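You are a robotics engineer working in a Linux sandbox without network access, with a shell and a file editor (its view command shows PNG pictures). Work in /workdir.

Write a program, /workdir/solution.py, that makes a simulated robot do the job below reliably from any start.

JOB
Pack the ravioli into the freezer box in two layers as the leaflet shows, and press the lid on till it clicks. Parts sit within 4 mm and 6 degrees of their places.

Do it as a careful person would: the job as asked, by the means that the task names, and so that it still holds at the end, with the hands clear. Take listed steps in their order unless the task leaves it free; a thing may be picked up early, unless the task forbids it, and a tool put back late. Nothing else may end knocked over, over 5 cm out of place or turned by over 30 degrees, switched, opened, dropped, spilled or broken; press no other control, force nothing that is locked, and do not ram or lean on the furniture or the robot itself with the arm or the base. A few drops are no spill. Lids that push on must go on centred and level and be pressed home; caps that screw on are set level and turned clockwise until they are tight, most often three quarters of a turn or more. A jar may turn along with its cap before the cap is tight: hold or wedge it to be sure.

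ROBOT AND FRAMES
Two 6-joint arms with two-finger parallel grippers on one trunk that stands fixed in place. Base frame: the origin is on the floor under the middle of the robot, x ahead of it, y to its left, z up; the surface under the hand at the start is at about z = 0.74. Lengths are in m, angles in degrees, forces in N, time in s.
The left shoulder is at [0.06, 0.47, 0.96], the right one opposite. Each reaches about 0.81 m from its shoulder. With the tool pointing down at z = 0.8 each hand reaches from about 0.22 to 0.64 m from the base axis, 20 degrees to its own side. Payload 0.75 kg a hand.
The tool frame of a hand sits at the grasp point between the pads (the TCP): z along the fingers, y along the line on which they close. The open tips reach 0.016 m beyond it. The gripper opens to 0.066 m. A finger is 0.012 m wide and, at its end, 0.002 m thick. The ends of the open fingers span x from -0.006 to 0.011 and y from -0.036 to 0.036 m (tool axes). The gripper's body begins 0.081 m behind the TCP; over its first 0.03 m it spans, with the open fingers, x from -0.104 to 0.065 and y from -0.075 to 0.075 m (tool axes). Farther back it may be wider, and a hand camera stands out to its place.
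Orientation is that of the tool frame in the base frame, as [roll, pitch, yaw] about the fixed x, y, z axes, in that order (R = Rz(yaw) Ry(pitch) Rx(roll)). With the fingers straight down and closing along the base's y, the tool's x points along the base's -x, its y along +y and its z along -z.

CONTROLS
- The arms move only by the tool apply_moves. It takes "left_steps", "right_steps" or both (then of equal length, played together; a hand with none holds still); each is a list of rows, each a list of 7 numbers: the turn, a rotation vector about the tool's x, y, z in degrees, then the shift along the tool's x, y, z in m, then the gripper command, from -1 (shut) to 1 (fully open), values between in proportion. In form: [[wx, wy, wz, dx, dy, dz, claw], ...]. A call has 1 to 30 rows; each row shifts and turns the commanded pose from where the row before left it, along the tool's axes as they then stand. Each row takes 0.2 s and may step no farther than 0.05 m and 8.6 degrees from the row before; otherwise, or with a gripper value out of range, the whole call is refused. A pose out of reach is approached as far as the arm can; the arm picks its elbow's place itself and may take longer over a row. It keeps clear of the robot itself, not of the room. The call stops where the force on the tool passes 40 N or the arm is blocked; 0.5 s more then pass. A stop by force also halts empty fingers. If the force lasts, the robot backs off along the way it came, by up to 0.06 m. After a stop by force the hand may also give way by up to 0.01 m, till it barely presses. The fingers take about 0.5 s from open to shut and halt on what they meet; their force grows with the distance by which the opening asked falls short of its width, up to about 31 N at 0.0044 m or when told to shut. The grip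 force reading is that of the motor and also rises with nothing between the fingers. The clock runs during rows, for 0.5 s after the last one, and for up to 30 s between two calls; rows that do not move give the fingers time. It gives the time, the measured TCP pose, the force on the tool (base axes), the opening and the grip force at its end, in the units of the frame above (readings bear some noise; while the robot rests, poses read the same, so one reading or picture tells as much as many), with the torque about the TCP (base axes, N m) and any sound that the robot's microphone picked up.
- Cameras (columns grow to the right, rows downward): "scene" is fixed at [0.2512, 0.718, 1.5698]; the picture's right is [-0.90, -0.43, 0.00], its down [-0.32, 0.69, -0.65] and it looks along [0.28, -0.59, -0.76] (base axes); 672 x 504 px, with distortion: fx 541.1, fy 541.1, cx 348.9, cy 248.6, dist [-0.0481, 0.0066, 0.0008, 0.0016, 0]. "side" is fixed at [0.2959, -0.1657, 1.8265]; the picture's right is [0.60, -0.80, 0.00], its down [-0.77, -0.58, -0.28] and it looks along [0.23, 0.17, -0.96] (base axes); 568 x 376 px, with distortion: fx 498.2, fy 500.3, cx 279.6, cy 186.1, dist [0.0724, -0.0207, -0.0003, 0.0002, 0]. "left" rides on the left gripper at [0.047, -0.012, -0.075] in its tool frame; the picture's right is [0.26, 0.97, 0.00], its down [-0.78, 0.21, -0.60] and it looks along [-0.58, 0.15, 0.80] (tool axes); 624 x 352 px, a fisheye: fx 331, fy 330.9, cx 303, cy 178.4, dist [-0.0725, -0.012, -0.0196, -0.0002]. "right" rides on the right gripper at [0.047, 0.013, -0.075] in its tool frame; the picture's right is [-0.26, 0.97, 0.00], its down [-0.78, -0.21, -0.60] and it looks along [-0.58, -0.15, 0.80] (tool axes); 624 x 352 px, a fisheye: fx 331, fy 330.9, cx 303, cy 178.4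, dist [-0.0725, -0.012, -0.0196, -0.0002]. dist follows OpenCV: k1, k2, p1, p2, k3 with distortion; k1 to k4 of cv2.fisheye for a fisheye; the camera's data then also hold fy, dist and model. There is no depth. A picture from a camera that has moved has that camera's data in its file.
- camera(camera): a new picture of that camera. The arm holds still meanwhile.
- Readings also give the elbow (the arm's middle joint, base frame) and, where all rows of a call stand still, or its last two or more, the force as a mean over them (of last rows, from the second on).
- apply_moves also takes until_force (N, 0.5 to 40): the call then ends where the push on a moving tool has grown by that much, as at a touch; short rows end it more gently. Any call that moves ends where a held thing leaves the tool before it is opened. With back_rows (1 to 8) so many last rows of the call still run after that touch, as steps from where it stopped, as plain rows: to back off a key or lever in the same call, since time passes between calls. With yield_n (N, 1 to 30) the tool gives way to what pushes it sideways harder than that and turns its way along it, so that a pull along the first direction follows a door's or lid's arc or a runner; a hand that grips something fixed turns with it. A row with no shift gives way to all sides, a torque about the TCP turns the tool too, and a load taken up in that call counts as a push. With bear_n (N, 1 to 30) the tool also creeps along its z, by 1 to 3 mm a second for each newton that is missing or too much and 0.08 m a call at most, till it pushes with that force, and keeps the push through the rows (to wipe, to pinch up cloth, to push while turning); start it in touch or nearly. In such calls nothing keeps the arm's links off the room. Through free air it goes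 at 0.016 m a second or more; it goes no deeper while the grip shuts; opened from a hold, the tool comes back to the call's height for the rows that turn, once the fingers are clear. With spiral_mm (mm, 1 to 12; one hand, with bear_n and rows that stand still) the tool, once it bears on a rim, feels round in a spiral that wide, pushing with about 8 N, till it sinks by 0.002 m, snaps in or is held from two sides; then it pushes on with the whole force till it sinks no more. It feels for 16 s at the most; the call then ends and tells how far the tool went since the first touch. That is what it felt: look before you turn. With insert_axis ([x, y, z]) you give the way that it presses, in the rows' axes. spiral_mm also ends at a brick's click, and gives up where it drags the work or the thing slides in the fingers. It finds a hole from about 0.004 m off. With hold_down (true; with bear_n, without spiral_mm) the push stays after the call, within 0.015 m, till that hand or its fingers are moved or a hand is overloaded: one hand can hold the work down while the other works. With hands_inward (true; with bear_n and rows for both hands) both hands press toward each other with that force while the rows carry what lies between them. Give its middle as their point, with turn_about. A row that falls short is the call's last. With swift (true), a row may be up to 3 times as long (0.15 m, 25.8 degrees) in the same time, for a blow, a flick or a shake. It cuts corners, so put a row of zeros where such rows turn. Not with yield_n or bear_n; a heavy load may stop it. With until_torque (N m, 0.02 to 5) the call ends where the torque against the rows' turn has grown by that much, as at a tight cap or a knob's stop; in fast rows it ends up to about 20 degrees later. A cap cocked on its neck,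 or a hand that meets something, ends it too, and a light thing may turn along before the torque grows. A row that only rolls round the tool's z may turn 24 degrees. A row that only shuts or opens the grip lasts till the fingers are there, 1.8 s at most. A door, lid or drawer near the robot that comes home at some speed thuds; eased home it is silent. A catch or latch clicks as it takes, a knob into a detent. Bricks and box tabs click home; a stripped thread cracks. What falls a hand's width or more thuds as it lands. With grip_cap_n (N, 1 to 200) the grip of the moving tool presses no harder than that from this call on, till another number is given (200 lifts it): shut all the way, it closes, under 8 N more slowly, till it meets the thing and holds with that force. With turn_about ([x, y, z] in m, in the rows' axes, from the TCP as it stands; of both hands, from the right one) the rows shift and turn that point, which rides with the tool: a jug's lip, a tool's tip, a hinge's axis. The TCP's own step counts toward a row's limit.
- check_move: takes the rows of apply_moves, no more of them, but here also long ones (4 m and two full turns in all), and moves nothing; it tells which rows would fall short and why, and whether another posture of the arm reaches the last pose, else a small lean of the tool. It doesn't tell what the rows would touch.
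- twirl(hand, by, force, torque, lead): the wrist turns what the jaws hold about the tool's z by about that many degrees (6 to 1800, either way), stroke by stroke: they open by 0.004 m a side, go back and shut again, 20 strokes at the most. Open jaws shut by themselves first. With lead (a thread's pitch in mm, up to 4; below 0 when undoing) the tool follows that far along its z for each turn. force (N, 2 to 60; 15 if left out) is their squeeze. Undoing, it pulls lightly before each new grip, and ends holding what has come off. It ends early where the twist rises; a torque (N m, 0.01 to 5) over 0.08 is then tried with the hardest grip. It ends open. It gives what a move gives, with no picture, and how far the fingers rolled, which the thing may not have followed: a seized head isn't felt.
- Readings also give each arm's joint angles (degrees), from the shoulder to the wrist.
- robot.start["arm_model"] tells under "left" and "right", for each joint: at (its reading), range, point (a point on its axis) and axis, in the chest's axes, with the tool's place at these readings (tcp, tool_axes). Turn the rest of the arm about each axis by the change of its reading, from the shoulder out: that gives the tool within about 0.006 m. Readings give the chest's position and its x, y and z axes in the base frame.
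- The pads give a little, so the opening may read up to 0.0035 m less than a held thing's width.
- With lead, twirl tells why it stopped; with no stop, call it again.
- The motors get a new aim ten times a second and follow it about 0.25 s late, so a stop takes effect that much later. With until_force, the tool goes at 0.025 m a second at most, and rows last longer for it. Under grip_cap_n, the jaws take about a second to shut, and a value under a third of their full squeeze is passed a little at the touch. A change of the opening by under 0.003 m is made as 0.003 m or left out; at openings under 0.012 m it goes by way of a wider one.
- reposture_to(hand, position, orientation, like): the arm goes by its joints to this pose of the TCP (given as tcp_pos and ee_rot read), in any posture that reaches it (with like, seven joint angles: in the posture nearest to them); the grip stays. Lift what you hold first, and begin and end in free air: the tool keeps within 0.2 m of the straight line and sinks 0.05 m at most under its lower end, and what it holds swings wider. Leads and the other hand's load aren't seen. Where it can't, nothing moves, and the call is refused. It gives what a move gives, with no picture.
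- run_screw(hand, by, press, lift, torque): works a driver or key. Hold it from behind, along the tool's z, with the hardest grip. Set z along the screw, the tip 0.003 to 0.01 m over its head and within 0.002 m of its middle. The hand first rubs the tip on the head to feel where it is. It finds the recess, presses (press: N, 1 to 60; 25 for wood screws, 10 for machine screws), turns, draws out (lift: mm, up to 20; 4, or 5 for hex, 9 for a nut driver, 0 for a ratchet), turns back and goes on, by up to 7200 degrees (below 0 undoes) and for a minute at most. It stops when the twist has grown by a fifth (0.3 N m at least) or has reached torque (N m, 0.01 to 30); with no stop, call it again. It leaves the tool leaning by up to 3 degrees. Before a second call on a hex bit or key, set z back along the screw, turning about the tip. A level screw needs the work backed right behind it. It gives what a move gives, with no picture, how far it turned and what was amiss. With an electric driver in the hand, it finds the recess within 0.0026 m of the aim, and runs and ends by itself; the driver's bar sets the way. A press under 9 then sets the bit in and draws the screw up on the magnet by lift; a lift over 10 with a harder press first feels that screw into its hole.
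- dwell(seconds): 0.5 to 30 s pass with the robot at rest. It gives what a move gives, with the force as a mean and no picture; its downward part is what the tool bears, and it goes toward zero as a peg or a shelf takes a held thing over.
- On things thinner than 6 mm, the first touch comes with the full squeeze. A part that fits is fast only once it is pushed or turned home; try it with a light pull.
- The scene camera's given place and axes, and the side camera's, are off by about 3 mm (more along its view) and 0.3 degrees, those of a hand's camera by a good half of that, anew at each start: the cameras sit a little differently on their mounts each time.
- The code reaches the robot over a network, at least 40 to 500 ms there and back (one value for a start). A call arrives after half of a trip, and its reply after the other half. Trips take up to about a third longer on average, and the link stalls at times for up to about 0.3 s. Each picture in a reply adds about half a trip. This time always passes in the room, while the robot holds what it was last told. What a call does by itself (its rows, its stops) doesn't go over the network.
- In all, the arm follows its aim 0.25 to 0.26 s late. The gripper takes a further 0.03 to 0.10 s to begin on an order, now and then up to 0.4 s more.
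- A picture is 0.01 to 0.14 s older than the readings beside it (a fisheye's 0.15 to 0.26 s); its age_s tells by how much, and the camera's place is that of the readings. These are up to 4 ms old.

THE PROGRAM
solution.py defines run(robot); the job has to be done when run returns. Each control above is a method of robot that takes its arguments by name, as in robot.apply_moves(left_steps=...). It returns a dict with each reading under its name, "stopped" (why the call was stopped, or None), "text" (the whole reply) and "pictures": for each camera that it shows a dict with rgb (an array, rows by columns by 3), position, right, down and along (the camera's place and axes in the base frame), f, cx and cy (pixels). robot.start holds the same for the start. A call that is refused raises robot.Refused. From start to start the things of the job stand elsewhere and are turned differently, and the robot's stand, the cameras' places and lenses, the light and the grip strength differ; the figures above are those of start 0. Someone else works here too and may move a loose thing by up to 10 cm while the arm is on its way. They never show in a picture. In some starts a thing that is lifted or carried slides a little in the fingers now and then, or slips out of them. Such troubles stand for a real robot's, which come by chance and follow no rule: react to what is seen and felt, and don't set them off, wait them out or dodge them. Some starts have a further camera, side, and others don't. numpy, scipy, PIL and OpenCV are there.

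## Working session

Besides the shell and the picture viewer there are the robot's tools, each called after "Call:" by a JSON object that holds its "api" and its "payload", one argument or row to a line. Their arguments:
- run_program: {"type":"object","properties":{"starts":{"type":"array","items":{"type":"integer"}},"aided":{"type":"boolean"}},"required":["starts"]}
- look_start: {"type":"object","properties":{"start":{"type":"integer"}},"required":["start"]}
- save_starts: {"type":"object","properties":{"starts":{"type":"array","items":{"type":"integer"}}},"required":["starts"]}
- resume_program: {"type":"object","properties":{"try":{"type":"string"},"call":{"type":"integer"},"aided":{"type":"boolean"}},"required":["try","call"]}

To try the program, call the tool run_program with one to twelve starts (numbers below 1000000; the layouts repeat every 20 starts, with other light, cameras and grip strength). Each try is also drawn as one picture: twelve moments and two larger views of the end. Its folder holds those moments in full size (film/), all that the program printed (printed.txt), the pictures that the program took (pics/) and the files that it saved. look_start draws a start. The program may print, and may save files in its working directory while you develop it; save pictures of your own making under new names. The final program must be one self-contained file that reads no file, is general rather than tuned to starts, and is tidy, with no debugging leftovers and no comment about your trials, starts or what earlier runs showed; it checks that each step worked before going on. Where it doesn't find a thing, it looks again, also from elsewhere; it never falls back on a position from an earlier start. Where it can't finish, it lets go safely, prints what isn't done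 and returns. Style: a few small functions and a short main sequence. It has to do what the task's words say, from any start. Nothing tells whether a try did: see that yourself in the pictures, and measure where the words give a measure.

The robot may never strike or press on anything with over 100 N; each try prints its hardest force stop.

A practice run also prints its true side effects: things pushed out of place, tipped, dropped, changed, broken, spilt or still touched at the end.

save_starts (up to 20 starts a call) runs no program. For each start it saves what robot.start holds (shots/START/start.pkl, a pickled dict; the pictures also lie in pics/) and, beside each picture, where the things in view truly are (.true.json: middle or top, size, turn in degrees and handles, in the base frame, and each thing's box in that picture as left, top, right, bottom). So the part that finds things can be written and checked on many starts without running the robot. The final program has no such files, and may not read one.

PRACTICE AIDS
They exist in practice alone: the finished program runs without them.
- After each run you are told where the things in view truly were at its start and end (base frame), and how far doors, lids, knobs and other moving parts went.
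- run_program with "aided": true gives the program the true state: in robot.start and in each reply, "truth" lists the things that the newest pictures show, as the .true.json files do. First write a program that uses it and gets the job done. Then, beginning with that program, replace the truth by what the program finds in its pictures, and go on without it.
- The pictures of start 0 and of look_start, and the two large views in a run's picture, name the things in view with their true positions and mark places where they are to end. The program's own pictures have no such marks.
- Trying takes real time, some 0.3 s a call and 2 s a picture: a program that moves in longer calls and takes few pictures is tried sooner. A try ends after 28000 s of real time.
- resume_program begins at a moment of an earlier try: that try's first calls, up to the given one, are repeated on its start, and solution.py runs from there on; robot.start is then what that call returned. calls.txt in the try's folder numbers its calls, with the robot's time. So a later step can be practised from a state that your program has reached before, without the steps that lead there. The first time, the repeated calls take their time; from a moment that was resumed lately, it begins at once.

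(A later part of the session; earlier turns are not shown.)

```bash
cd /workdir; cat src/c_arm.py src/d_skill.py
```

```text
# ---------------------------------------------------------------- arms

TIP = frame((0.0035, 0, 0.016))     # middle of the fingertips in the tool frame
WRIST = (-0.0035, 0, -0.216)        # the wrist, seen from the fingertips
REACH = 0.597                       # from shoulder to wrist
OPEN = 0.066
CLEAR_Z = 0.855                     # fingertips this high pass over everything on the board
JOINTS = [0, 1, 3, 4, 5, 6]         # those of the seven readings that move
PLAY = np.radians([0.18, 1.6, 1.0, 0.42, 0.55, 0.3])  # dead band of each joint, from its friction
ERRORS = block_diag(np.diag(np.radians([0.8, 0.6, 0.6, 1.8, 1.8, 2.2]) ** 2), doubt(1.2, 0.3))


class Trouble(Exception):
    """An attempt at a step has failed."""


class Arm:
    """One arm. Its poses are those of the fingertips.

    The offsets of its six joints and of its tool are learnt from every view, by a Kalman filter whose
    covariance also covers the poses of the box and of the part at hand.
    """

    def __init__(self, robot, side, board):
        self.robot, self.side, self.board = robot, side, board
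        model, chest = robot.start["arm_model"][side], np.array(robot.start["chest position"])
        self.zero = np.radians(model["at"])[JOINTS]
        self.points = np.array(model["point"])[JOINTS] + chest
        self.axes = [axis / norm(axis) for axis in np.array(model["axis"])[JOINTS]]
        self.tool = frame(model["tcp"] + chest, R=turn(rotvec(np.array(model["tool_axes"]).T)))
        self.shoulder = self.points[1]
        self.errors, self.covariance = np.zeros(12), block_diag(ERRORS, np.zeros((12, 12)))
        self.slack, self.claw = np.zeros(6), 1.0
        self.load = self.held = None  # the thing in the fingers, and its pose seen from them
        self.take(robot.start)
        self.mount, self.mount_errors = inv(self.forward(self.joints)[0]) @ camera_pose(robot.start["pictures"][side]), []

    def take(self, reply):
        self.reply = reply
        R = Rotation.from_euler("xyz", reply[self.side + "_ee_rot"], degrees=True).as_matrix()
        self.width = reply[self.side + "_width"]
        self.joints = self.solve(frame(reply[self.side + "_tcp_pos"], R=R), np.radians(reply[self.side + "_joint angles"])[JOINTS])

    @property
    def fingers(self):
        return nudged(np.eye(4), self.errors[6:]) @ TIP

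    @property
    def pose(self):
        return self.forward(self.joints + self.errors[:6])[0] @ self.fingers

    def slopes(self, point):
        """How a point that rides with the hand changes with each of the arm's offsets."""
        T, jacobian = self.forward(self.joints + self.errors[:6])
        return lever(point - T[:3, 3]) @ np.c_[jacobian, block_diag(T[:3, :3], T[:3, :3])]

    def forward(self, joints):
        T, lines = np.eye(4), []
        for axis, point, angle in zip(self.axes, self.points, joints - self.zero):
            lines.append((T[:3, :3] @ axis, apply(T, point)))
            R = turn(axis * angle)
            T = T @ frame(point - R @ point, R=R)
        T = T @ self.tool
        axes, points = np.moveaxis(np.array(lines), 1, 0)
        return T, np.c_[np.cross(axes, T[:3, 3] - points), axes].T

    def solve(self, goal, joints):
        for _ in range(5):
            T, jacobian = self.forward(joints)
            error = np.r_[goal[:3, 3] - T[:3, 3], rotvec(goal[:3, :3] @ T[:3, :3].T)]
            joints = joints + np.linalg.solve(jacobian, error)
        return joints

    def stretch(self, pose):
        """The way from shoulder to wrist for this pose."""
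        return apply(pose, WRIST) - self.shoulder

    def twist(self, pose):
        """The roll of the wrist for this pose, in degrees."""
        return wrap(heading_of(pose) - bearing(self.stretch(pose)))

    def strain(self, *poses):
        """0 where the poses are easy for the arm, over 1 where one of them is beyond it."""
        return max(max((norm(self.stretch(pose)) - REACH + 0.05) / 0.045, (abs(self.twist(pose)) - 130) / 31, 0)
                   for pose in poses)

    def path(self, start, goal, speed):
        """An eased straight path, a pose a row, that turns the wrist the way round that it can go."""
        swing = self.twist(goal) - self.twist(start) + wrap(bearing(self.stretch(goal)) - bearing(self.stretch(start)))
        tilt = rotvec(start[:3, :3].T @ turn(UP * np.radians(-swing)) @ goal[:3, :3])
        way = goal[:3, 3] - start[:3, 3]
        rows = max(norm(way) / (0.2 * speed), (abs(swing) + np.degrees(norm(tilt))) / min(5.0, 50 * speed))
        count = np.arange(1, rows + (1.6 if rows > 1 else 1.01))
        steps = np.minimum(np.minimum(count, count[::-1]), 2.5)
        for t in np.cumsum(steps) / steps.sum():
            pose = frame(start[:3, 3] + t * way, R=turn(UP * np.radians(t * swing)) @ start[:3, :3] @ turn(t * tilt))
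            stretch = self.stretch(pose)
            yield frame(stretch * min(0, REACH / norm(stretch) - 1)) @ pose

    def send(self, rows, **options):
        for k in range(0, len(rows), 30):
            steps = [[float(v) for v in (*row, self.claw)] for row in rows[k:k + 30]]
            self.take(self.robot.apply_moves(**{self.side + "_steps": steps}, **options))
            if self.load and self.width < 0.4 * self.load.shape.hold:
                raise Trouble(f"the {self.unload().shape.name} slipped out of the fingers")
            if self.reply["stopped"] and not options:
                raise Trouble(f"the {self.side} arm met something")

    def unload(self):
        thing, self.load = self.load, None
        thing.put(self.pose @ self.held)
        return thing

    def move(self, *goals, speed=0.13, gain=1.0, **options):
        """Go through the poses. A joint that reverses is given its dead band on top."""
        rows, start, joints = [], self.pose, self.joints
        aim = self.forward(joints + self.slack * PLAY / 2)[0]
        for goal in goals:
            for pose in self.path(start, goal, speed):
                change = gain * (self.solve(pose @ inv(self.fingers), joints + self.errors[:6]) - self.errors[:6] - joints)
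                joints, self.slack = joints + change, np.clip(self.slack + 22 * change / PLAY, -1, 1)
                step = inv(aim) @ (aim := self.forward(joints + self.slack * PLAY / 2)[0])
                rows.append(np.r_[np.degrees(rotvec(step[:3, :3])), step[:3, 3]])
            start = goal
        self.send(rows, **options)

    def travel(self, goal):
        """Go to a pose, over the top of everything unless it is close by."""
        ends = [self.pose, goal]
        if norm((goal - self.pose)[:2, 3]) < 0.025 and abs(self.twist(goal) - self.twist(self.pose)) < 20:
            ends = []
        self.move(*[raised(T, CLEAR_Z - T[2, 3]) for T in ends if T[2, 3] < CLEAR_Z], goal)

    def miss(self, goal):
        """How far the hand is from a pose: height counts less, and a degree as much as 1.5 mm."""
        pose = self.pose
        return max(norm((goal - pose)[:3, 3] * (1, 1, 0.6)), 0.085 * norm(rotvec(pose[:3, :3].T @ goal[:3, :3])))

    def ease(self, goal, within=0.0012, tries=5):
        """Go slowly to a pose, and correct what the soft joints have left."""
        self.move(goal, speed=0.04)
        for _ in range(tries):
            if self.miss(goal) > within:
                self.move(goal, gain=0.7)

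    def grip(self, opening, **options):
        self.claw = 2 * opening / OPEN - 1 if opening < OPEN - 0.005 else 1
        self.send(np.zeros((2, 6)), **options)

    def view(self):
        time.sleep(0.3)  # a picture is older than its readings, so the arm must have been at rest
        picture = self.robot.camera(camera=self.side)["pictures"][self.side]
        self.joints = self.solve(camera_pose(picture) @ inv(self.mount), self.joints)
        self.covariance[:12, :12] += 0.0003 * ERRORS
        view = hand_view(picture, self.mount, self.width)
        if self.width > OPEN - 0.001:
            self.mount_errors += mount_error(view, self.width)
        error = np.median(self.mount_errors, axis=0) if self.mount_errors else np.zeros(3)
        view.pose = self.pose @ inv(TIP) @ frame(error) @ self.mount
        return view


def hand_view(picture, mount, width):
    """A view in the tool frame. Dark patches count as unseen only at the fingers and the lens's rim."""
    view = View(picture, mount)
    finger = np.array([*product((-3, 11), (-1, 3), [17]), *product((-48, 36), (-1, 85), [-64])]) / 1000 + (0, width / 2, 0)
    rows, columns = np.indices(view.unseen.shape)
    rim = np.hypot(columns - picture["cx"], rows - picture["cy"]) > 0.9 * picture["f"]
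    view.unseen &= rim | view.cover([finger, finger * (1, -1, 1)], np.eye(4))
    return view


def mount_error(view, width):
    """Where the camera truly sits, from the open fingertips in a view given in the tool frame; [] if unclear."""
    bright, rows, gaps = view.rgb.max(2), [], []
    for side in (-1, 1):
        corner = np.array([0.0085, side * width / 2, 0.016])
        pixel = view.project(corner)
        outward = view.project(corner + np.array([3, -side * 3, 10]) * 1e-4) - pixel
        patch = cv2.getRectSubPix(bright, (45, 45), tuple(pixel))
        dark, light = np.percentile(patch, [5, 50])
        spots = np.argwhere(patch < dark + 0.35 * (light - dark))[:, ::-1] - 22
        if light < 2 * dark or not len(spots):
            return []
        gaps.append(spots[np.argsort(spots @ outward)[-3:]].mean(0) + 0.7 * outward / norm(outward))
        rows.append((view.project(corner - np.eye(3) * 1e-4) - pixel).T / 1e-4)
    error, rest = np.linalg.lstsq(np.vstack(rows), np.hstack(gaps), rcond=None)[:2]
    return [error] if rest[0] < 6 and norm(error) < 0.007 else []


# ---------------------------------------------------------------- finding, taking and setting down

class Thing:
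    """A thing of the job, with the pose where an arm has seen it last."""

    def __init__(self, arm, shape, pose):
        self.arm, self.shape, self.slot = arm, shape, np.s_[12:18] if shape is BOX else np.s_[18:24]
        self.put(pose)

    def floor(self, pose):
        return BOARD_Z if inset(self.arm, pose) > 0 else TABLE_Z

    def may_be_at(self, pose):
        return True

    def put(self, pose):
        """Note that the thing is now about here."""
        self.seen = False
        self.pose, self.arm.covariance = self.afresh(pose)

    def afresh(self, pose):
        """The resting pose and the filter's covariance if the thing has newly come about here."""
        flat = inset(self.arm, pose) > (0.03 if self.shape.round else 0)
        covariance = self.arm.covariance.copy()
        covariance[self.slot] = covariance[:, self.slot] = 0
        tilt = 0.15 if flat else 12 if self.shape.round else 2
        covariance[self.slot, self.slot] = doubt((12, 12, 0.6 if flat else 6), (tilt, tilt, 5))
        return frame((*pose[:2, 3], self.floor(pose)), yaw_of(pose)), covariance

    def shaken(self):
        """The filter's covariance if the thing has been bumped."""
        covariance = self.arm.covariance.copy()
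        covariance[self.slot, self.slot] += doubt((4, 4, 0), (0, 0, 2))
        return covariance

    def spot(self, view, span, turns):
        """Measure the thing where it was, or else within the span. Tells whether it is seen."""
        arm, tries, unsure = self.arm, [], 0 if self.seen else 0.12
        others = filter(self.may_be_at, candidates(view, self.shape, self.afresh(self.pose)[0], span, turns))
        for guess, covariance, handicap in chain([(self.pose, arm.covariance, unsure), (self.pose, self.shaken(), unsure + 0.06)],
                                                 ((*self.afresh(other), 0.15) for other in islice(others, 8))):
            slopes = np.c_[-arm.slopes(guess[:3, 3]), np.eye(24)[self.slot, 12:]]
            prior = slopes @ covariance @ slopes.T + doubt(0.3, 0.2)
            found = fit(view, self.shape, guess, prior)
            likely = found.change[:3] @ inv(prior[:3, :3]) @ found.change[:3] < 16 and self.may_be_at(found.pose)
            if likely and found.share > 0.28 + 2.2 * handicap and norm((found.pose - self.pose)[:2, 3]) < 1.3 * span[0]:
                gain = covariance @ slopes.T @ inv(prior)
                tries.append((found.share - handicap, guess, gain @ found.change,
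                              covariance - gain @ (prior - found.doubt) @ gain.T))
                if tries[-1][0] > 0.72:
                    break
        if tries:
            _, guess, change, arm.covariance = max(tries, key=lambda entry: entry[0])
            self.pose, self.seen, arm.errors = nudged(guess, change[self.slot]), True, arm.errors + change[:12]
        return bool(tries)


class Part(Thing):
    """A thing that has its place in or on the box."""

    def __init__(self, shape, pose, box, place):
        self.box, self.place = box, place
        super().__init__(box.arm, shape, pose)

    def inside(self, pose):
        return (abs(apply(inv(self.box.pose), pose[:3, 3])) < BOX.size / 2)[:2].all()

    def floor(self, pose):
        return self.box.pose[2, 3] + self.place[2, 3] if self.inside(pose) else super().floor(pose)

    def may_be_at(self, pose):
        """What lies elsewhere in the box is packed already."""
        return not self.inside(pose) or norm((pose - self.pose)[:2, 3]) < 0.028

    def is_home(self, pose, within=0.003):
        off = inv(self.box.pose @ self.place) @ pose
        note("misfit", self.shape.name, show(off))
        askew = not self.shape.round and abs(wrap(yaw_of(off), 180)) > 4
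        return norm(off[:2, 3]) < within and abs(off[2, 3]) < 0.003 and norm(off[:2, 2]) < 0.06 and not askew


def gap(shape, pose, other):
    """How far the corners of a thing lie apart between two poses."""
    corners = np.zeros((1, 3)) if shape.round else shape.parts[0]
    return norm(apply(pose, corners) - apply(other, corners), axis=1).max()


def find_board(robot):
    for name in ("scene", "side", "left", "right"):
        if name in robot.start["pictures"]:
            view, tilt = View(robot.start["pictures"][name]), 3 if name in ("left", "right") else 0.3
            guesses = candidates(view, BOARD, frame((0.47, 0, BOARD_Z)), (0.2, 0.3), range(-21, 22, 3), 0.008)
            fits = [fit(view, BOARD, guess, doubt((20, 20, 4), (tilt, tilt, 3))) for guess in islice(guesses, 4)]
            if fits and (best := max(fits, key=lambda found: found.share)).share > 0.5:
                return frame((*best.pose[:2, 3], BOARD_Z), yaw_of(best.pose))
    raise Trouble("the board was not found")


def inset(arm, pose):
    """How far a place lies inside the edge of the board."""
    return (BOARD.size / 2 - abs(apply(inv(arm.board), pose[:3, 3])))[:2].min()


def look(arm):
    """A view from the hand. What the hand holds is measured in it, and then left out."""
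    view = arm.view()
    if arm.load:
        camera, view.pose, reach = view.pose, inv(arm.pose) @ view.pose, lever(arm.held[:3, 3])
        firm, slid = (fit(view, arm.load.shape, arm.held, reach @ spread @ reach.T)
                      for spread in (doubt((0.8, 0.3, 0.6), (0.2, 0.5, 0.2)), doubt((4, 0.5, 4), (0.5, 8, 0.5))))
        arm.held, view.pose = (slid if slid.share > max(firm.share + 0.08, 0.35) else firm).pose, camera
        view.hide(arm.load.shape, arm.pose @ arm.held)
    return view


def look_at(arm, *things):
    """Measure anew things that should still be where they were."""
    view = look(arm)
    for thing in things:
        if not thing.spot(view, 0.55 * thing.shape.size[:2] + 0.01, range(-12, 13, 4)):
            raise Trouble(f"the {thing.shape.name} is not where it was")


def survey(arm, place, swing=0, distance=0.17):
    """Go where the hand's camera overlooks a place: ahead of it, or beside a broad thing that it holds."""
    quarter, line = (-90, (-0.3, 1.1, 0.8)) if arm.load and arm.load.shape.broad else (0, (-0.42, 0, 0.9))
    sight = hand_at((0, 0, 0), bearing(place[:3, 3] - arm.shoulder) + quarter + swing)
    arm.travel(frame(place[:3, 3] - distance * sight[:3, :3] @ line) @ sight)


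def find(arm, thing, span=0.15, again=True):
    """Search around where a thing was seen last, from several sides if need be."""
    if again:
        thing.put(thing.pose)
    for swing, farther in ((0, 0), (45, 0.03), (-45, 0.03), (20, 0.1), (-20, 0.1)):
        survey(arm, thing.pose, swing, 0.11 + 0.4 * span + farther)
        if thing.spot(look(arm), (span + farther,) * 2, range(-90, 90, 6)):
            return
    raise Trouble(f"the {thing.shape.name} was not found")


def approach(arm, thing, stance):
    """Bring the hand to a stance, given in the thing's frame, till it sees the thing where it expects it."""
    for _ in range(4):
        before = thing.pose
        if arm.strain(upright(before) @ stance) > 1.2:
            raise Trouble(f"the {thing.shape.name} is out of reach")
        arm.travel(upright(before) @ stance)
        look_at(arm, thing)
        if gap(thing.shape, before, thing.pose) < 0.012:
            return
    raise Trouble(f"the {thing.shape.name} could not be located")


def easiest(arm, options):
    """Of (cost, poses, choice) options, the choice that is cheap and whose poses the arm reaches well."""
    def total(option):
        strain = arm.strain(*option[1])
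        return option[0] + strain ** 2 + 100 * max(strain - 1, 0)
    return min(options, key=total)[2]


def rib_grasps(height, offsets=(0,), leans=range(-15, 31, 5)):
    """Costs and poses of the hand on an upright rib along the x of a thing."""
    return [(abs(lean) / 20, frame(yaw=end) @ hand_at((offset, 0, height), 0, lean))
            for offset, end, lean in product(offsets, (0, 180), leans)]


def pick(arm, thing, grasp):
    """Close in on a thing, looking twice on the way, and grip it: a raviolo gently, and inside its flange."""
    approach(arm, thing, raised(grasp, 0.055))
    if thing.shape.round:
        arm.grip(0.04)
    approach(arm, thing, raised(grasp, 0.018))
    arm.ease(upright(thing.pose) @ grasp, 0.0015, 3)
    arm.grip(0, grip_cap_n=3 if thing.shape.round else 31)
    if not 0.5 * thing.shape.hold < arm.width < thing.shape.hold + 0.002:
        raise Trouble(f"the {thing.shape.name} was not gripped")
    off = inv(arm.pose) @ thing.pose @ grasp  # the pads square the thing up, all but this much in their plane
    arm.load, arm.held = thing, frame(off[:3, 3] * (1, 0, 1), R=turn(rotvec(off[:3, :3]) * (0, 1, 0))) @ inv(grasp)


def lift(arm):
    arm.move(raised(arm.pose, 0.03), speed=0.04)
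    look(arm)


def let_go(arm, room=0.02, rise=0.06):
    """Open by this much, draw the fingers up, and open them fully."""
    if arm.load:
        arm.unload()
    arm.grip(arm.width + room)
    arm.move(raised(arm.pose, rise), speed=0.06)
    arm.grip(OPEN)


def set_down(arm, pose, height=None):
    """Carry the held thing to a free place, high up or at this height."""
    goal = pose @ inv(arm.held)
    if height is None:
        arm.travel(raised(goal, 0.02))
    else:
        arm.move(raised(arm.pose, height), raised(goal, height), speed=0.07)
    arm.move(goal, speed=0.04)
    let_go(arm)
```

```bash
cd /workdir; cat src/e_job.py src/f_main.py dev.py ov.py off.py
```

```text
# ---------------------------------------------------------------- the steps of the job

FLOOR, SHELF_REST, SHELF_FLOOR, LID_REST, RIM = 0.004, 0.026, 0.029, 0.047, 0.054  # heights in the box
LEAN = -17  # leaning back like this, the fingers fit into a cell


def park_lid(arm, lid):
    """Lay the lid on the table beside the board, which frees the wood in front of the right arm."""
    rests = [arm.board @ frame((-0.03, -0.545, TABLE_Z - BOARD_Z), yaw) for yaw in (0, 180)]
    if not arm.load:
        find(arm, lid)
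        pick(arm, lid, easiest(arm, [(cost, [lid.pose @ grasp, rest @ grasp], grasp)
                                     for (cost, grasp), rest in product(rib_grasps(0.014), rests)]))
    set_down(arm, easiest(arm, [(0, [rest @ inv(arm.held)], rest) for rest in rests]))


def bring_box(arm, box):
    """Carry the box by a wall to where the right hand reaches all of its cells."""
    goals = [arm.board @ frame((0.072, -0.295, 0), yaw) for yaw in (90, 270)]
    grasps = [(0.3 * cost + abs(grasp[0, 3]) / 0.06, frame(yaw=wall) @ frame((0, half, 0)) @ grasp)
              for wall, half, most in ((0, 0.065, 0.06), (180, 0.065, 0.06), (90, 0.095, 0.035), (270, 0.095, 0.035))
              for cost, grasp in rib_grasps(0.034, np.linspace(-most, most, 5), range(-15, 26, 5))]
    if not arm.load:
        find(arm, box)
        pick(arm, box, easiest(arm, [(cost + abs(wrap(yaw_of(goal) - yaw_of(box.pose))) / 180, [box.pose @ grasp, goal @ grasp], grasp)
                                     for (cost, grasp), goal in product(grasps, goals)]))
    goal = easiest(arm, [(abs(wrap(yaw_of(goal) - yaw_of(box.pose))) / 180, [goal @ inv(arm.held)], goal) for goal in goals])
    set_down(arm, goal, 0.04)
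    find(arm, box)
    if norm((goal - box.pose)[:2, 3]) > 0.025:
        raise Trouble("the box did not arrive")


def take(arm, part, grasps):
    """Have a part in hand so that the hand also reaches its place. Gives that place, either way round."""
    box, places = part.box, [part.place @ frame(yaw=yaw) for yaw in (0, 180)]
    if not arm.load:
        pick(arm, part, easiest(arm, [(cost, [part.pose @ grasp, box.pose @ place @ grasp], grasp)
                                      for (cost, grasp), place in product(grasps, places)]))
        lift(arm)
    if part.shape.broad:
        find(arm, box, again=False)
    hands = [box.pose @ place @ inv(arm.held) for place in places]
    return easiest(arm, [(abs(arm.twist(hand) - arm.twist(arm.pose)) / 360, [hand], place) for hand, place in zip(hands, places)])


def lower(arm, goal):
    """Go down to where the held part rests, giving up at a push."""
    arm.move(goal, speed=0.02, until_force=12)
    if (arm.pose - goal)[2, 3] > 0.004:
        raise Trouble(f"the {arm.load.shape.name} does not go down")


def release(arm, part, room, rise, within=0.003):
    """Leave a part in its place, and see that it sits right."""
    let_go(arm, room, rise)
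    look_at(arm, part.box, part)
    if not part.is_home(part.pose, within):
        raise Trouble(f"the {part.shape.name} is off its place")


def draw_closer(arm, divider):
    """Take a short divider by its near end and slide it along its stand."""
    grasp = easiest(arm, [(cost, [divider.pose @ grasp], grasp) for cost, grasp in rib_grasps(0.013, (-0.05,), range(20, 41, 5))])
    pick(arm, divider, grasp)
    arm.move(frame(0.044 * np.sign(grasp[0, 3]) * divider.pose[:3, 0]) @ arm.pose, speed=0.02)
    let_go(arm)
    look_at(arm, divider)


def fit_divider(arm, divider):
    """Lower a divider slantwise into the box, turn it in line with its guides, and slide it down them."""
    box, grasps = divider.box, rib_grasps(0.011, (0,) if divider.shape is LONG else (-0.015, 0.018))
    if not arm.load:
        find(arm, divider, 0.13)
        if divider.is_home(divider.pose, 0.0035):
            return
        if min(arm.strain(divider.pose @ grasp) for _, grasp in grasps) > 1:
            draw_closer(arm, divider)
    slot, slant = take(arm, divider, grasps), frame(yaw=18 if divider.shape is LONG else 24)

    def aim(height, change=np.eye(4)):
        return raised(slot @ change, height) @ inv(arm.held)

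    approach(arm, box, frame(-0.06 * np.cross(aim(0)[:3, 1], UP)) @ aim(0.07))
    approach(arm, box, aim(0.06, slant))
    arm.ease(box.pose @ aim(0.055, slant), 0.002)
    arm.move(box.pose @ aim(0.034, slant), box.pose @ aim(0.032), speed=0.04)
    look_at(arm, box)
    arm.ease(box.pose @ aim(0.026))
    lower(arm, box.pose @ aim(0))
    release(arm, divider, 0.012, 0.07, 0.0035)


def dome_grasp(arm, raviolo, headings, leans, cost=lambda hand: 0):
    """The easiest pose of the hand on a raviolo's dome."""
    hands = [hand_at(raviolo.pose[:3, 3] + UP * 0.0073, heading, lean) for heading, lean in product(headings, leans)]
    return inv(upright(raviolo.pose)) @ easiest(arm, [(cost(hand), [hand], hand) for hand in hands])


def resting(arm, place, heading, lean):
    """The pose of the hand that has the lowest edge of the held raviolo at the height of a place."""
    hand = hand_at((0, 0, 0), heading, lean)
    return frame(place - (hand @ arm.held)[:3, 3] + UP * 0.023 * norm((hand @ arm.held)[:2, 2])) @ hand


def stock(arm):
    """The middle of the left half of the board, where the ravioli lie."""
    return arm.board @ frame((0.03, 0.31, 0))


def ferry(arm, shape, relay):
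    """Bring a raviolo from the left half of the board to the place that both hands reach."""
    def awkward(hand):  # at the board's edge, both fingers should be equally far from it
        depths = np.clip([inset(arm, hand @ frame((0, side, 0))) for side in (-0.035, 0.035)], -0.02, 0.02)
        return abs(depths[0] - depths[1]) / 0.01 + abs(hand[2, 0] + 0.3) / 0.3 + abs(arm.twist(hand)) / 90

    if not arm.load:
        raviolo = Thing(arm, shape, stock(arm))
        find(arm, raviolo, 0.3)
        approach(arm, raviolo, raised(dome_grasp(arm, raviolo, [bearing(raviolo.pose[:3, 3] - arm.shoulder)], [30]), 0.07) @ frame((0.02, 0, 0)))
        pick(arm, raviolo, dome_grasp(arm, raviolo, range(0, 360, 10), range(0, 31, 5), awkward))
        lift(arm)
    hands = [resting(arm, relay + UP * 0.001, bearing(relay - arm.shoulder) + swing, lean)
             for swing, lean in product((-15, 0, 15), range(0, 36, 3))]
    goal = easiest(arm, [(6 * norm((hand @ arm.held)[:2, 2]), [hand], hand) for hand in hands])
    arm.travel(raised(goal, 0.02))
    arm.move(goal, speed=0.04)
    let_go(arm, 0.02, 0.04)
    survey(arm, stock(arm), 0, 0.23)


def cell_heading(arm, box, cell):
    """The heading, in the box's frame, at which a hand that leans back is clear of a cell's walls."""
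    corner = abs(cell[0]) > 0.031
    inward, swings = bearing(-np.sign(cell) * (corner, 1, 0)), range(-9, 10, 3) if corner else range(-30, 31, 5)
    return easiest(arm, [(abs(swing) / 30, [box.pose @ hand_at(cell, inward + swing, LEAN)], inward + swing) for swing in swings])


def lay_raviolo(arm, raviolo):
    """Put a raviolo into its cell."""
    box, cell = raviolo.box, raviolo.place[:3, 3]
    heading, (drop, room) = cell_heading(arm, box, cell), (0.0035, 0.007) if cell[2] < SHELF_REST else (0.001, 0.014)

    def aim(height):
        return resting(arm, cell + UP * height, heading, LEAN)

    if not arm.load:
        walled = [cell_heading(arm, box, apply(inv(box.pose), raviolo.pose[:3, 3])) + yaw_of(box.pose)]
        pick(arm, raviolo, dome_grasp(arm, raviolo, walled if raviolo.inside(raviolo.pose) else range(0, 360, 10), [LEAN],
                                      lambda hand: abs(wrap(heading_of(hand) - heading - yaw_of(box.pose))) / 360))
        lift(arm)
    approach(arm, box, aim(0.062 - cell[2]))
    arm.move(box.pose @ aim(drop + 0.02), speed=0.04)
    arm.ease(box.pose @ aim(drop), tries=2)
    note("at", show(frame(-cell) @ inv(box.pose) @ arm.pose @ arm.held))
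    release(arm, raviolo, room, 0.065, 0.0023)


def pack_raviolo(left, right, raviolo):
    """Fetch a raviolo with the left hand, unless the right one has it within reach, and lay it."""
    spots = apply(left.board, [(-0.125, 0, 0), (-0.08, -0.078, 0), (-0.08, 0.078, 0)])  # where the dividers stood
    relay = min(spots, key=lambda spot: max(norm(spot - arm.shoulder) for arm in (left, right)))

    def beyond():
        return right.strain(upright(raviolo.pose) @ dome_grasp(right, raviolo, range(0, 360, 10), [LEAN])) > 1

    if not right.load and not beyond():
        find(right, raviolo)
        if raviolo.is_home(raviolo.pose, 0.0023):
            return
    if not right.load and beyond():
        survey(right, raviolo.box.pose)
        ferry(left, raviolo.shape, relay)
        raviolo.put(frame(relay))
    lay_raviolo(right, raviolo)


def fit_shelf(arm, shelf):
    """Dip a corner of the shelf into the box, nestle it into the box's corner, level it, centre it and lower it."""
    if not arm.load:
        find(arm, shelf, 0.13)
        if shelf.is_home(shelf.pose):
            return
    place = take(arm, shelf, rib_grasps(0.011))
    place = shelf.box.pose @ place
    corner = np.sign(apply(inv(place), arm.shoulder)) * (1, 1, 0)
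    pivot = corner * SHELF.size / 2

    def aim(height, outward=0.0, tilt=0.0):
        tilted = frame(pivot + outward * corner, R=turn(tilt * np.cross(UP, corner) * np.radians((7, 5, 0)))) @ frame(-pivot)
        return raised(place @ tilted, height - SHELF_REST) @ inv(arm.held)

    arm.travel(aim(RIM + 0.02, -0.003, 1))
    look(arm)
    arm.ease(aim(RIM + 0.005, -0.003, 1), 0.002, 3)
    lower(arm, aim(RIM - 0.009, -0.003, 1))
    arm.move(aim(RIM - 0.009, 0.005, 1), aim(RIM - 0.009, 0.005), speed=0.02)
    place = frame((*(arm.pose @ arm.held)[:2, 3], place[2, 3]), R=place[:3, :3])
    arm.move(aim(SHELF_REST + 0.008, -0.001), speed=0.02, until_force=12)
    arm.ease(aim(SHELF_REST + 0.005, -0.002), tries=2)
    lower(arm, aim(SHELF_REST, -0.002))
    release(arm, shelf, 0.012, 0.09)


def close_lid(arm, lid):
    """Set the lid on the box and press it till it clicks."""
    if not arm.load:
        find(arm, lid, 0.13)
    place = take(arm, lid, rib_grasps(0.014, leans=(-5, 0, 5)))
    place = lid.box.pose @ place

    def aim(height):
        return raised(place, height) @ inv(arm.held)

    arm.travel(aim(0.03))
    look(arm)
    arm.ease(aim(0.011), 0.001)
    lid.is_home(arm.pose @ arm.held)
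    arm.move(aim(-0.002), speed=0.02, until_force=6)
    lid.is_home(arm.pose @ arm.held)
    look(arm)
    down = [float(v) for v in arm.pose[:3, :3].T @ -UP]
    for force in (5, 10, 15, 20, 26, 2):
        arm.send(np.zeros((15, 6)), bear_n=force, insert_axis=down)
        note(force, [line for line in arm.reply["text"].split("\n") if not line.startswith(("left", "chest", "right_j", "right_e"))])
        lid.is_home(arm.pose @ arm.held)
    look(arm)
    let_go(arm, 0.02, 0.06)
    find(arm, lid)
    lid.is_home(lid.pose)


# ---------------------------------------------------------------- the job

def plan(left, right):
    """The box, and the steps in their order, each as (what it is, function, arguments)."""
    def on_board(x, y):
        return right.board @ frame((x, y, 0), 90)

    def layer(height, length, width, middle, corners):
        ravioli = [Part(RAVIOLI[corners if x else middle], stock(left), box, frame((x, y, height)))
                   for x, y in product((-length, 0, length), (-width, width))]
        return [(raviolo.shape.name, pack_raviolo, left, right, raviolo) for raviolo in ravioli]

    box = Thing(right, BOX, on_board(0.04, 0))
    lid = Part(LID, on_board(0.06, -0.26), box, frame(UP * LID_REST))
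    shelf = Part(SHELF, on_board(-0.07, -0.26), box, frame(UP * SHELF_REST))
    dividers = [Part(LONG, on_board(-0.125, 0), box, frame(UP * FLOOR)),
                *(Part(SHORT, on_board(-0.08, side * 0.078), box, frame((side * 0.031, 0, FLOOR), 90)) for side in (-1, 1))]
    return box, [("room for the box", park_lid, right, lid), ("box", bring_box, right, box),
                 *((divider.shape.name, fit_divider, right, divider) for divider in dividers),
                 *layer(FLOOR, 0.062, 0.032, "orange", "orange"),
                 ("shelf", fit_shelf, right, shelf),
                 *layer(SHELF_FLOOR, 0.0613, 0.0312, "pink", "green"),
                 ("lid", close_lid, right, lid)]


def regroup(arms, box):
    """After a trouble: get the hands up and clear, and see where the box is."""
    for arm in arms:
        if arm.load and arm.pose[2, 3] < CLEAR_Z:
            arm.move(raised(arm.pose, CLEAR_Z - arm.pose[2, 3]), speed=0.05)
        elif not arm.load and (arm.claw < 1 or arm.pose[2, 3] < CLEAR_Z - 0.03):
            let_go(arm, 0.005, max(CLEAR_Z - arm.pose[2, 3], 0.01))
    if box.arm.load is not box:
        find(box.arm, box)


def attempt(arms, box, step, *arguments):
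    for tries_left in reversed(range(7)):
        try:
            if tries_left < 6:
                regroup(arms, box)
            return step(*arguments)
        except Trouble as trouble:
            say("TROUBLE", trouble)
            if not tries_left:
                raise


def run(robot):
    board = find_board(robot)
    arms = left, right = Arm(robot, "left", board), Arm(robot, "right", board)
    survey(left, stock(left), 0, 0.23)
    box, steps = plan(left, right)
    for name, *step in steps:
        if wanted(name):
            attempt(arms, box, *step)
            mark(name)
            if name in ("shelf", "lid"): inbox()




# ======================= dev wrapper
import pickle as _pk, time as _time, traceback as _tb, builtins as _bi
np.set_printoptions(suppress=True,linewidth=200)
class _Dev:
    n=0; truth=None; log=[]; k=0; pic_call=0; clock=0; out=[]; arm=None
def show(T): return "None" if T is None else f"{(T[:3,3]*1000).round(1)} t{np.degrees(np.cross(UP,T[:3,2]))[:2].round(1)} y{yaw_of(T):.1f}"
def showh(T): return f"{(T[:3,3]*1000).round(1)} hd {heading_of(T):.1f} lean {np.degrees(np.arcsin(-T[2,0])):.1f} roll {np.degrees(np.arcsin(T[2,1])):.1f}"
def note(*a): _Dev.out.append(' '.join(str(x) for x in a))
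def say(*a): note(*a); _bi.print(f'[{_Dev.n}]',*a)
print=say
def mark(s): note(f'== {s} call {_Dev.n} clock {_Dev.clock}')
_fit=fit
def fit(view,shape,guess,prior):
    F=_fit(view,shape,guess,prior); T,sc=F[:2]
    _Dev.log.append(dict(call=_Dev.pic_call,cam={k:v for k,v in view.picture.items() if k!='rgb'},pose=view.pose.copy(),shape=shape.name,guess=guess,prior=prior,T=T,sc=sc,truth=_Dev.truth,hidden=getattr(view,'hidden',[])[:],hv=getattr(view,'hv',None)))
    if view.pose[2,3]<0.3: note(f"   hand#{_Dev.pic_call} {shape.name} sc {sc:.2f} d{((T-guess)[:3,3]*1000).round(1)} r{np.degrees(rotvec(T[:3,:3]@guess[:3,:3].T)).round(1)}")
    return F
_hide=View.hide
def _hd(s,shape,pose): s.hidden=getattr(s,'hidden',[])+[(shape.name,pose)]; return _hide(s,shape,pose)
View.hide=_hd
_hv=hand_view
def hand_view(p,m,w):
    v=_hv(p,m,w); v.hv=(m,w); return v
_spot=Thing.spot
def _sp(s,view,*a,**k):
    n=len(_Dev.log); ok=_spot(s,view,*a,**k); E=_Dev.log[n:]; tr=''; T=s.pose
    C=[t for t in _Dev.truth or [] if s.shape.name in t['name']]
    if C:
        t=min(C,key=lambda t:norm(np.array(t['centre'][:2])-T[:2,3])); tr=f"TRUE {(np.array(t['centre'])*1000).round().astype(int)} y{t['yaw']:.0f} t{t['tilt']}"
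    b=min(E,key=lambda e:norm(e['T'][:2,3]-T[:2,3])); 
    for e in E: e['chosen']=e is b
    note(f"   spot#{_Dev.pic_call} {s.shape.name} {'' if ok else 'NOT SEEN'} {show(T)} {[round(float(e['sc']),2) for e in E]} inn{((b['T']-E[0]['guess'])[:3,3]*1000).round(1)} {tr}"+(f" E{np.degrees(s.arm.errors[:6]).round(1)}" if s.shape.broad else ''))
    return ok
Thing.spot=_sp
class _Proxy:
    def __init__(s,r): s._r=r; s.start=r.start; s.Refused=r.Refused; _Dev.truth=r.start.get('truth')
    def __getattr__(s,name):
        f=getattr(s._r,name)
        def call(*a,**k):
            r=f(*a,**k); _Dev.n+=1; _Dev.clock=r.get('clock',_Dev.clock)
            if name=='camera': _Dev.pic_call=_Dev.n; _Dev.truth=r.get('truth'); cv2.imwrite(f'p{_Dev.n:04d}.png',list(r['pictures'].values())[0]['rgb'][:,:,::-1])
            if r.get('stopped'): say(f"   !! call {_Dev.n} stopped: {r['stopped'][:130]}")
            for key in r:
                if 'sound' in key or 'heard' in key: say(f"   !! call {_Dev.n} {key}: {r[key]}")
            if any(w in r.get('text','').lower() for w in('sound','microphone','heard','click','thud')): note(f"   !! call {_Dev.n} text:",[l for l in r['text'].split('\n') if any(w in l.lower() for w in('sound','microphone','heard','click','thud'))])
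            return r
        return call
_grip=Arm.grip
def _gr(s,w,**k):
    r=_grip(s,w,**k); note(f"   grip#{_Dev.n} {s.side} {w:.4f} {k} -> w {s.width} F {s.reply[s.side+'_gripper_force']} at {showh(s.pose)}"); return r
Arm.grip=_gr
_move=Arm.move
def _mv(s,*g,**k):
    r=_move(s,*g,**k); note(f"      mv#{_Dev.n} {s.side[0]} to {showh(g[-1])} off {((s.pose-g[-1])[:3,3]*1000).round(1)} r{np.degrees(rotvec(s.pose[:3,:3]@g[-1][:3,:3].T)).round(1)} F{s.reply[s.side+'_force']} st {s.strain(g[-1]):.2f}"); return r
Arm.move=_mv
def tell(*names):
    for t in _Dev.truth or []:
        if any(n in t['name'] for n in names): note('   TRUE',t['name'],t['centre'],t['yaw'],'tilt',t['tilt'])
_run=run
def run(robot):
    try: _run(_Proxy(robot))
    except Trouble as t: say('GAVE UP',t)
    except Exception: say(_tb.format_exc()[-500:])
    finally: _pk.dump(_Dev.log,open('log.pkl','wb')); say('END clock',_Dev.clock); open('dev.txt','w').write('\n'.join(_Dev.out)+'\n')
def inbox():
    T=_Dev.truth or []; B=[t for t in T if t['name']=='freezer box']
    if not B: return
    b=frame(np.array(B[0]['centre'])-UP*0.027,B[0]['yaw'])
    for t in T:
        p=apply(inv(b),t['centre'])
        if (abs(p[:2])<(0.1,0.07)).all() and t is not B[0]: note('   INBOX',t['name'],(p*1000).round(1),'tilt',t['tilt'])
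"""ov.py RUN call call ...: overlay of the logged fits"""
from off import *
SH={s.name:s for s in list(globals().values())+list(RAVIOLI.values()) if isinstance(s,Shape)}
def rundir(r): return sorted(glob.glob(f'/workdir/runs/{r}*'))[-1]
def load(run):
    return pickle.load(open(rundir(run)+'/log.pkl','rb'))
def picfile(run,call):
    return f'{rundir(run)}/pics/000_scene.png' if call==0 else f'{rundir(run)}/p{call:04d}.png'
def view_of(run,e):
    pic=dict(e['cam'],rgb=cv2.imread(picfile(run,e['call']))[:,:,::-1].copy())
    v=hand_view(pic,*e['hv']) if e.get('hv') else View(pic); v.pose=e['pose']
    for n,p in e.get('hidden',[]): v.hide(SH[n],p)
    return v
def info(v,shape,T):
    P,ac,st,seen=edges(v,shape,T,3); return (v,shape,P,st[:,4:9].max(1)>0.3,seen,v.project(P))
if __name__=='__main__':
    run=sys.argv[1]; L=load(run); ims=[]; calls=[a for a in sys.argv[2:] if not a.startswith('x')]; sc=float(([a[1:] for a in sys.argv[2:] if a.startswith('x')] or [1])[0])
    allc=sorted(int(f[-8:-4]) for f in glob.glob(rundir(run)+'/p[0-9]*.png')); sel=[]
    for c in calls: lo,hi=(c.split('-')*2)[:2] if '-' in c else (c,c); sel+=[x for x in sorted(set(allc)) if int(lo)<=x<=int(hi)]
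    for c in sel:
        E=[e for e in L if e['call']==c]
        if not E: im=cv2.imread(picfile(run,c)); im=im[::-1,::-1].copy() if im.shape[0]==352 else im; im=cv2.resize(im,None,fx=max(sc,1),fy=max(sc,1))
        else:
            best={}
            for e in E:
                key=e['shape']
                if key not in best or (e.get('chosen',0),e['sc'])>(best[key].get('chosen',0),best[key]['sc']): best[key]=e
            im=draw(view_of(run,E[-1]),[info(view_of(run,e),SH[e['shape']],e['T']) for e in best.values()],max(sc,1))
        cv2.putText(im,str(c),(4,18),0,0.6,(0,255,255),2); ims.append(im)
    mont(ims,'/workdir/v/a.png',min(len(ims),max(1,int(3.05/sc))),min(sc,1))
import pickle,types,glob,time,sys
INFO=[]
def DEBUG(view,shape,points,agree,seen): INFO.append((view,shape,points,agree,seen,view.project(points)))
exec(''.join(open(f'/workdir/src/{f}.py').read() for f in ('a_geo','b_vis','c_arm')))
from mont import mont
from tr import truth
def start(s): return pickle.load(open(f'/workdir/shots/{s}/start.pkl','rb'))
def draw(view,infos,s=1):
    im=cv2.resize(view.picture['rgb'][:,:,::-1],None,fx=s,fy=s,interpolation=cv2.INTER_CUBIC)
    for _,_,P,A,S,uv in infos:
        for p,g,v in zip(uv,A,S):
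            cv2.circle(im,tuple(np.round(((p+0.5)*s-0.5)*4).astype(int).clip(-99999,99999).tolist()),4,(0,255,0) if g else (0,0,255) if v else (255,0,255),-1,cv2.LINE_AA,2)
    return im[::-1,::-1].copy() if view.picture['model']=='fisheye' else im
def show(T): return f"{(T[:3,3]*1000).round(1)} tilt {np.degrees(np.cross(UP,T[:3,2]))[:2].round(1)} yaw {yaw_of(T):.1f}"
```

```bash
cd /workdir; ls runs | tail -20; python3 ov.py 015_start4 42-60 x1; cat runs/015_start4*/dev.txt | cut -c1-230 | tail -70
```

```text
008_start0
008_start6
009_start0
009_start5
010_start25
010_start29
010_start47
011_start0
011_start5
012_start0
012_start5
013_start0
013_start10
013_start5
014_start0
014_start10
014_start5
015_start1
015_start2
015_start4
   spot#19 box  [526.3 -49.5 751.8] t[-0.  0.] y89.6 [0.67, 0.67, 0.67, 0.3, 0.12, 0.67, 0.4, 0.34, 0.37, 0.38] inn[15.4 -3.9 -0.8] TRUE [525 -50 779] y-90 t0 E[ 0.7  0.2 -0.1 -2.  -0.9 -0.4]
      mv#20 r to [ 525.7 -144.5  840.8] hd -0.4 lean 5.0 roll 0.0 off [ 0.3 -0.8 -0.7] r[-0.3  0.3  0.2] F[0.2, 0.1, 1.5] st 0.38
   spot#21 box  [526.2 -49.7 751.8] t[0. 0.] y89.7 [0.48, 0.48, 0.4, 0.27, 0.48, 0.26, 0.37, 0.15, 0.23, 0.12] inn[-0.1  0.1  0.1] TRUE [525 -50 779] y-90 t0 E[ 0.7  0.2 -0.1 -2.  -0.8 -0.5]
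      mv#22 r to [ 525.7 -144.7  803.8] hd -0.3 lean 5.0 roll 0.0 off [0.  2.  0.5] r[ 0.5  0.  -0.3] F[0.3, -0.9, 1.3] st 0.26
   spot#23 box  [526.2 -50.1 751.7] t[0. 0.] y89.7 [0.47, 0.51, 0.51, 0.51, 0.28, 0.08, 0.33, 0.27, 0.18, 0.1] inn[ 0.1 -0.2  0.1] TRUE [525 -50 779] y-90 t0 E[ 0.8  0.2 -0.2 -2.1 -0.7 -0.5]
      mv#24 r to [ 525.7 -145.1  785.7] hd -0.3 lean 5.0 roll 0.0 off [-0.5 -0.6  0.4] r[-0.3 -0.1  0.6] F[0.5, 1.4, 1.6] st 0.22
   grip#25 right 0.0000 {'grip_cap_n': 31} -> w 0.0025 F 26.6 at [ 526.  -145.7  784.8] hd 0.1 lean 5.3 roll -0.2
      mv#26 r to [ 545.3 -438.5  825.1] hd -0.0 lean 5.3 roll -0.0 off [-2.5  2.1 -3.1] r[0.9 0.8 0. ] F[4.4, 0.7, -3.0] st 0.00
      mv#27 r to [ 545.3 -438.5  785.1] hd -0.0 lean 5.3 roll -0.0 off [ 1.3 -0.4  2. ] r[ 0.2 -0.4 -0. ] F[1.0, -0.7, 1.9] st 0.00
   grip#28 right 0.0223 {} -> w 0.0224 F 0.1 at [ 545.9 -438.9  786.1] hd -0.2 lean 5.6 roll 0.2
      mv#29 r to [ 545.9 -438.9  846.1] hd -0.2 lean 5.6 roll 0.2 off [1.3 1.3 2.4] r[-0.2 -0.4  0.2] F[0.6, -0.1, -3.0] st 0.00
   grip#30 right 0.0660 {} -> w 0.066 F 0.2 at [ 547.2 -437.1  848.9] hd 0.1 lean 6.1 roll -0.0
      mv#31 r to [ 477.6 -361.7  905. ] hd 14.5 lean -0.0 roll 0.0 off [ 0.9  0.1 -0.9] r[-0.   0.1 -0.4] F[4.9, 0.6, -0.4] st 0.00
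   spot#32 box  [ 547.2 -343.5  751.7] t[0. 0.] y90.1 [0.77, 0.77, 0.76, 0.45, 0.53, 0.39, 0.32, 0.19, 0.32, 0.32] inn[-0.1  0.5 -0.8] TRUE [ 544 -345  779] y-90 t0 E[ 0.8  0.2 -0.3 -2.2 -0.6 -0.6]
== box call 32 clock 57.8
      mv#33 r to [ 377.9 -572.   885.8] hd -17.8 lean -0.0 roll 0.0 off [1.7 2.8 2.6] r[ 0.6 -0.6  0.2] F[3.8, -1.2, -0.7] st 0.00
   spot#34 lid  [ 443.3 -590.6  740. ] t[ 0.5 -0.4] y1.2 [0.9] inn[0.7 2.6 0. ]  E[ 0.7  0.2 -0.3 -2.2 -0.6 -0.6]
      mv#35 r to [ 443.3 -590.6  809. ] hd 1.2 lean -0.0 roll 0.0 off [-1.6 -1.5 -3.7] r[-0.1  0.4 -0.1] F[1.0, -0.5, 2.1] st 0.00
   spot#36 lid  [ 443.  -591.3  739.6] t[ 0.5 -0.1] y0.9 [0.78] inn[-0.1 -0.5 -0.5]  E[ 0.7  0.2 -0.2 -2.3 -0.7 -0.4]
      mv#37 r to [ 443.  -591.3  771.6] hd 0.9 lean -0.0 roll 0.0 off [-0.3  0.3  0.9] r[0.  0.3 0.1] F[0.7, -0.4, 0.4] st 0.00
   spot#38 lid  [ 443.1 -591.6  739.7] t[ 0.4 -0. ] y0.9 [0.76] inn[-0.1 -0.2  0.1]  E[ 0.7  0.2 -0.2 -2.3 -0.7 -0.4]
      mv#39 r to [ 443.1 -591.6  753.7] hd 0.9 lean -0.0 roll 0.0 off [1.5 1.2 0.1] r[ 0.  -0.3  0.2] F[0.5, -0.3, 2.8] st 0.00
      mv#40 r to [ 443.1 -591.6  753.7] hd 0.9 lean -0.0 roll 0.0 off [-0.5 -0.2 -1.3] r[ 0.2 -0.1  0.1] F[0.2, -0.2, 0.6] st 0.00
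   grip#41 right 0.0000 {'grip_cap_n': 31} -> w 0.0133 F 27.0 at [ 441.  -591.6  752.3] hd 1.0 lean -0.3 roll 0.3
      mv#42 r to [ 441.  -591.6  782.3] hd 1.0 lean -0.3 roll 0.3 off [ 2.8 -1.2  1.4] r[-0.2 -0.4 -0.1] F[-0.1, 0.2, -3.4] st 0.00
   hand#43 lid sc 0.59 d[-0.   0.1  0.2] r[-0.  -0.2  0. ]
   hand#43 lid sc 0.59 d[0.7 0.1 0.1] r[-0.1 -0.5  0. ]
      mv#44 r to [ 353.4 -341.1  887.7] hd -75.4 lean -0.0 roll 0.0 off [ 0.6 -0.2  1.7] r[-0.3 -0.8  0. ] F[0.9, 0.3, -2.5] st 0.00
   hand#45 lid sc 0.60 d[ 0.1 -0.1 -0.2] r[0.1 0.1 0. ]
   hand#45 lid sc 0.62 d[ 1.  -0.2 -0.3] r[ 0.1 -0.2 -0. ]
   spot#45 box NOT SEEN [ 547.2 -343.5  751.7] t[0. 0.] y90.1 [0.27, 0.29, 0.14, 0.28, 0.17, 0.13, 0.23, 0.19, 0.16, 0.13] inn[-0.3 -1.3 -0.3] TRUE [ 544 -345  779] y-90 t0 E[ 0.7  0.2 -0.2 -2.3 -0.7 -0.4]
      mv#46 r to [ 384.  -502.8  911.7] hd -30.4 lean -0.0 roll 0.0 off [-2.5  0.8 -5.2] r[-0.1  0.7  0. ] F[-2.4, 0.5, -1.1] st 0.00
   hand#47 lid sc 0.57 d[ 0.1 -0.   0.1] r[-0. -0.  0.]
   hand#47 lid sc 0.57 d[ 0.7 -0.   0.1] r[ 0.  -0.2  0. ]
   spot#47 box  [ 546.9 -344.   751.7] t[ 0. -0.] y90.8 [0.49, 0.48, 0.45, 0.45, 0.38, 0.23, 0.23, 0.23, 0.23, 0.22] inn[ 3.  -1.2  1.4] TRUE [ 544 -345  779] y-90 t0 E[ 0.8  0.1 -0.2 -2.7 -0.6 -0.9]
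      mv#48 r to [ 547.  -342.2  841.3] hd -89.2 lean -0.6 roll 0.0 off [ 0.4 -3.5 -2.5] r[-0.6  0.2  0.1] F[1.7, 0.4, 0.9] st 0.00
   hand#49 lid sc 0.62 d[ 0.1 -0.  -0.1] r[ 0.  -0.1  0. ]
   hand#49 lid sc 0.62 d[ 0.6 -0.  -0.2] r[ 0.  -0.2  0. ]
      mv#50 r to [ 547.  -342.3  822.2] hd -89.1 lean -0.6 roll 0.0 off [0.  0.7 3.6] r[-0.1 -0.1  0.1] F[1.4, -0.7, 0.5] st 0.00
      mv#51 r to [ 547.  -342.3  822.2] hd -89.1 lean -0.6 roll 0.0 off [-0.3  1.4  1. ] r[ 0.3 -0.1  0.2] F[-0.2, -0.5, 0.7] st 0.00
      mv#52 r to [ 547.  -342.3  822.2] hd -89.1 lean -0.6 roll 0.0 off [ 0.5 -1.2  1. ] r[-0.3 -0.1 -0.1] F[-4.0, -1.0, -0.7] st 0.00
      mv#53 r to [ 547.  -342.3  822.2] hd -89.1 lean -0.6 roll 0.0 off [ 0.2  0.2 -0.2] r[ 0.1  0.  -0.2] F[-0.7, 1.1, 0.5] st 0.00
misfit lid [ 0.2 -0.2 10.8] t[ 0.  -0.1] y179.8
   !! call 54 stopped: stopped in row 4 (right hand): the force on the tool changed by as much as was asked; the commanded pose now lies on the row's lin
      mv#54 r to [ 547.  -342.3  809.2] hd -89.1 lean -0.6 roll 0.0 off [0.7 0.8 5.9] r[ 0.  -0.5 -0. ] F[-1.9, -0.3, 0.5] st 0.00
misfit lid [ 0.8 -0.8  3.9] t[-0.5 -0. ] y180.0
   hand#55 lid sc 0.62 d[-0.9 -0.2 -0.3] r[ 0.1 -1.2  0. ]
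   hand#55 lid sc 0.62 d[ 0.2 -0.4 -0.4] r[ 0.3 -2.1 -0. ]
5 ['clock: 96.2', 'right_tcp_pos: [0.5454, -0.3434, 0.8315]', 'right_force: [-0.3, -0.8, 5.4]', 'right_mean force: [-1.99, -0.46, 5.49]', 'right_moment: [-0.04, 0.03, 0.0]', 'right_width: 0.0133', 'right_gripper_force: 26.9', "rig
misfit lid [ 0.6 -2.4  4.2] t[-0.8  1. ] y179.9
10 ['clock: 99.8', 'right_tcp_pos: [0.546, -0.3434, 0.8312]', 'right_force: [-3.8, -0.5, 10.2]', 'right_mean force: [-3.54, -0.99, 10.08]', 'right_moment: [-0.08, 0.17, 0.03]', 'right_width: 0.0133', 'right_gripper_force: 26.9', "
misfit lid [ 0.6 -3.1  3.9] t[-1.1  1. ] y179.9
15 ['clock: 103.5', 'right_tcp_pos: [0.5476, -0.3429, 0.8312]', 'right_force: [-1.9, -0.5, 14.8]', 'right_mean force: [-3.69, -0.82, 14.61]', 'right_moment: [-0.09, 0.31, 0.04]', 'right_width: 0.0133', 'right_gripper_force: 27.2',
misfit lid [ 1.2 -4.9  3.9] t[-1.5  0.9] y179.9
20 ['clock: 107.2', 'right_tcp_pos: [0.5492, -0.3425, 0.831]', 'right_force: [-4.7, -1.4, 19.4]', 'right_mean force: [-4.43, -1.19, 19.18]', 'right_moment: [-0.11, 0.34, 0.05]', 'right_width: 0.0133', 'right_gripper_force: 27.0', 
misfit lid [ 1.7 -6.7  3.8] t[-2.   0.7] y180.0
26 ['clock: 110.9', 'right_tcp_pos: [0.5526, -0.3417, 0.8308]', 'right_force: [-7.4, -1.6, 25.6]', 'right_mean force: [-6.47, -1.99, 25.54]', 'right_moment: [-0.09, 0.33, 0.05]', 'right_width: 0.0135', 'right_gripper_force: 27.4',
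misfit lid [  2.7 -10.6   3.6] t[-2.9  0.5] y180.0
2 ['clock: 114.5', 'right_tcp_pos: [0.5463, -0.3425, 0.831]', 'right_force: [1.0, 0.5, 2.5]', 'right_mean force: [-0.17, 0.02, 5.07]', 'right_moment: [0.01, -0.02, -0.04]', 'right_width: 0.0133', 'right_gripper_force: 27.0', "righ
misfit lid [ 1.6 -3.4  3.7] t[-1.1  0.9] y179.9
   hand#62 lid sc 0.62 d[-0.4 -0.4 -0.6] r[ 0.2 -0.5  0. ]
   hand#62 lid sc 0.62 d[ 0.6 -0.5 -0.6] r[ 0.4 -1.  -0. ]
   grip#63 right 0.0333 {} -> w 0.0331 F 0.1 at [ 549.5 -340.4  813.9] hd -89.2 lean -0.9 roll 1.0
      mv#64 r to [ 549.5 -340.4  873.9] hd -89.2 lean -0.9 roll 1.0 off [0.8 0.4 1.7] r[ 0.2 -0.  -0.2] F[0.1, 0.2, -1.9] st 0.00
   grip#65 right 0.0660 {} -> w 0.066 F 0.0 at [ 550.6 -339.8  877.3] hd -89.3 lean -1.1 roll 1.3
      mv#66 r to [ 481.  -360.1  951.7] hd 14.6 lean -0.0 roll 0.0 off [-1.  -1.5  0.1] r[-0.1  0.  -0.3] F[5.1, 1.6, 0.2] st 0.00
   spot#67 lid  [ 550.2 -341.3  799.1] t[-0. -0.] y-88.6 [0.87] inn[0.7 0.7 1. ]  E[ 0.8  0.1 -0.1 -2.6 -0.6 -0.8]
misfit lid [ 2.7 -3.3  0.4] t[-0.  0.] y-179.3
== lid call 67 clock 124.7
END clock 124.7
```

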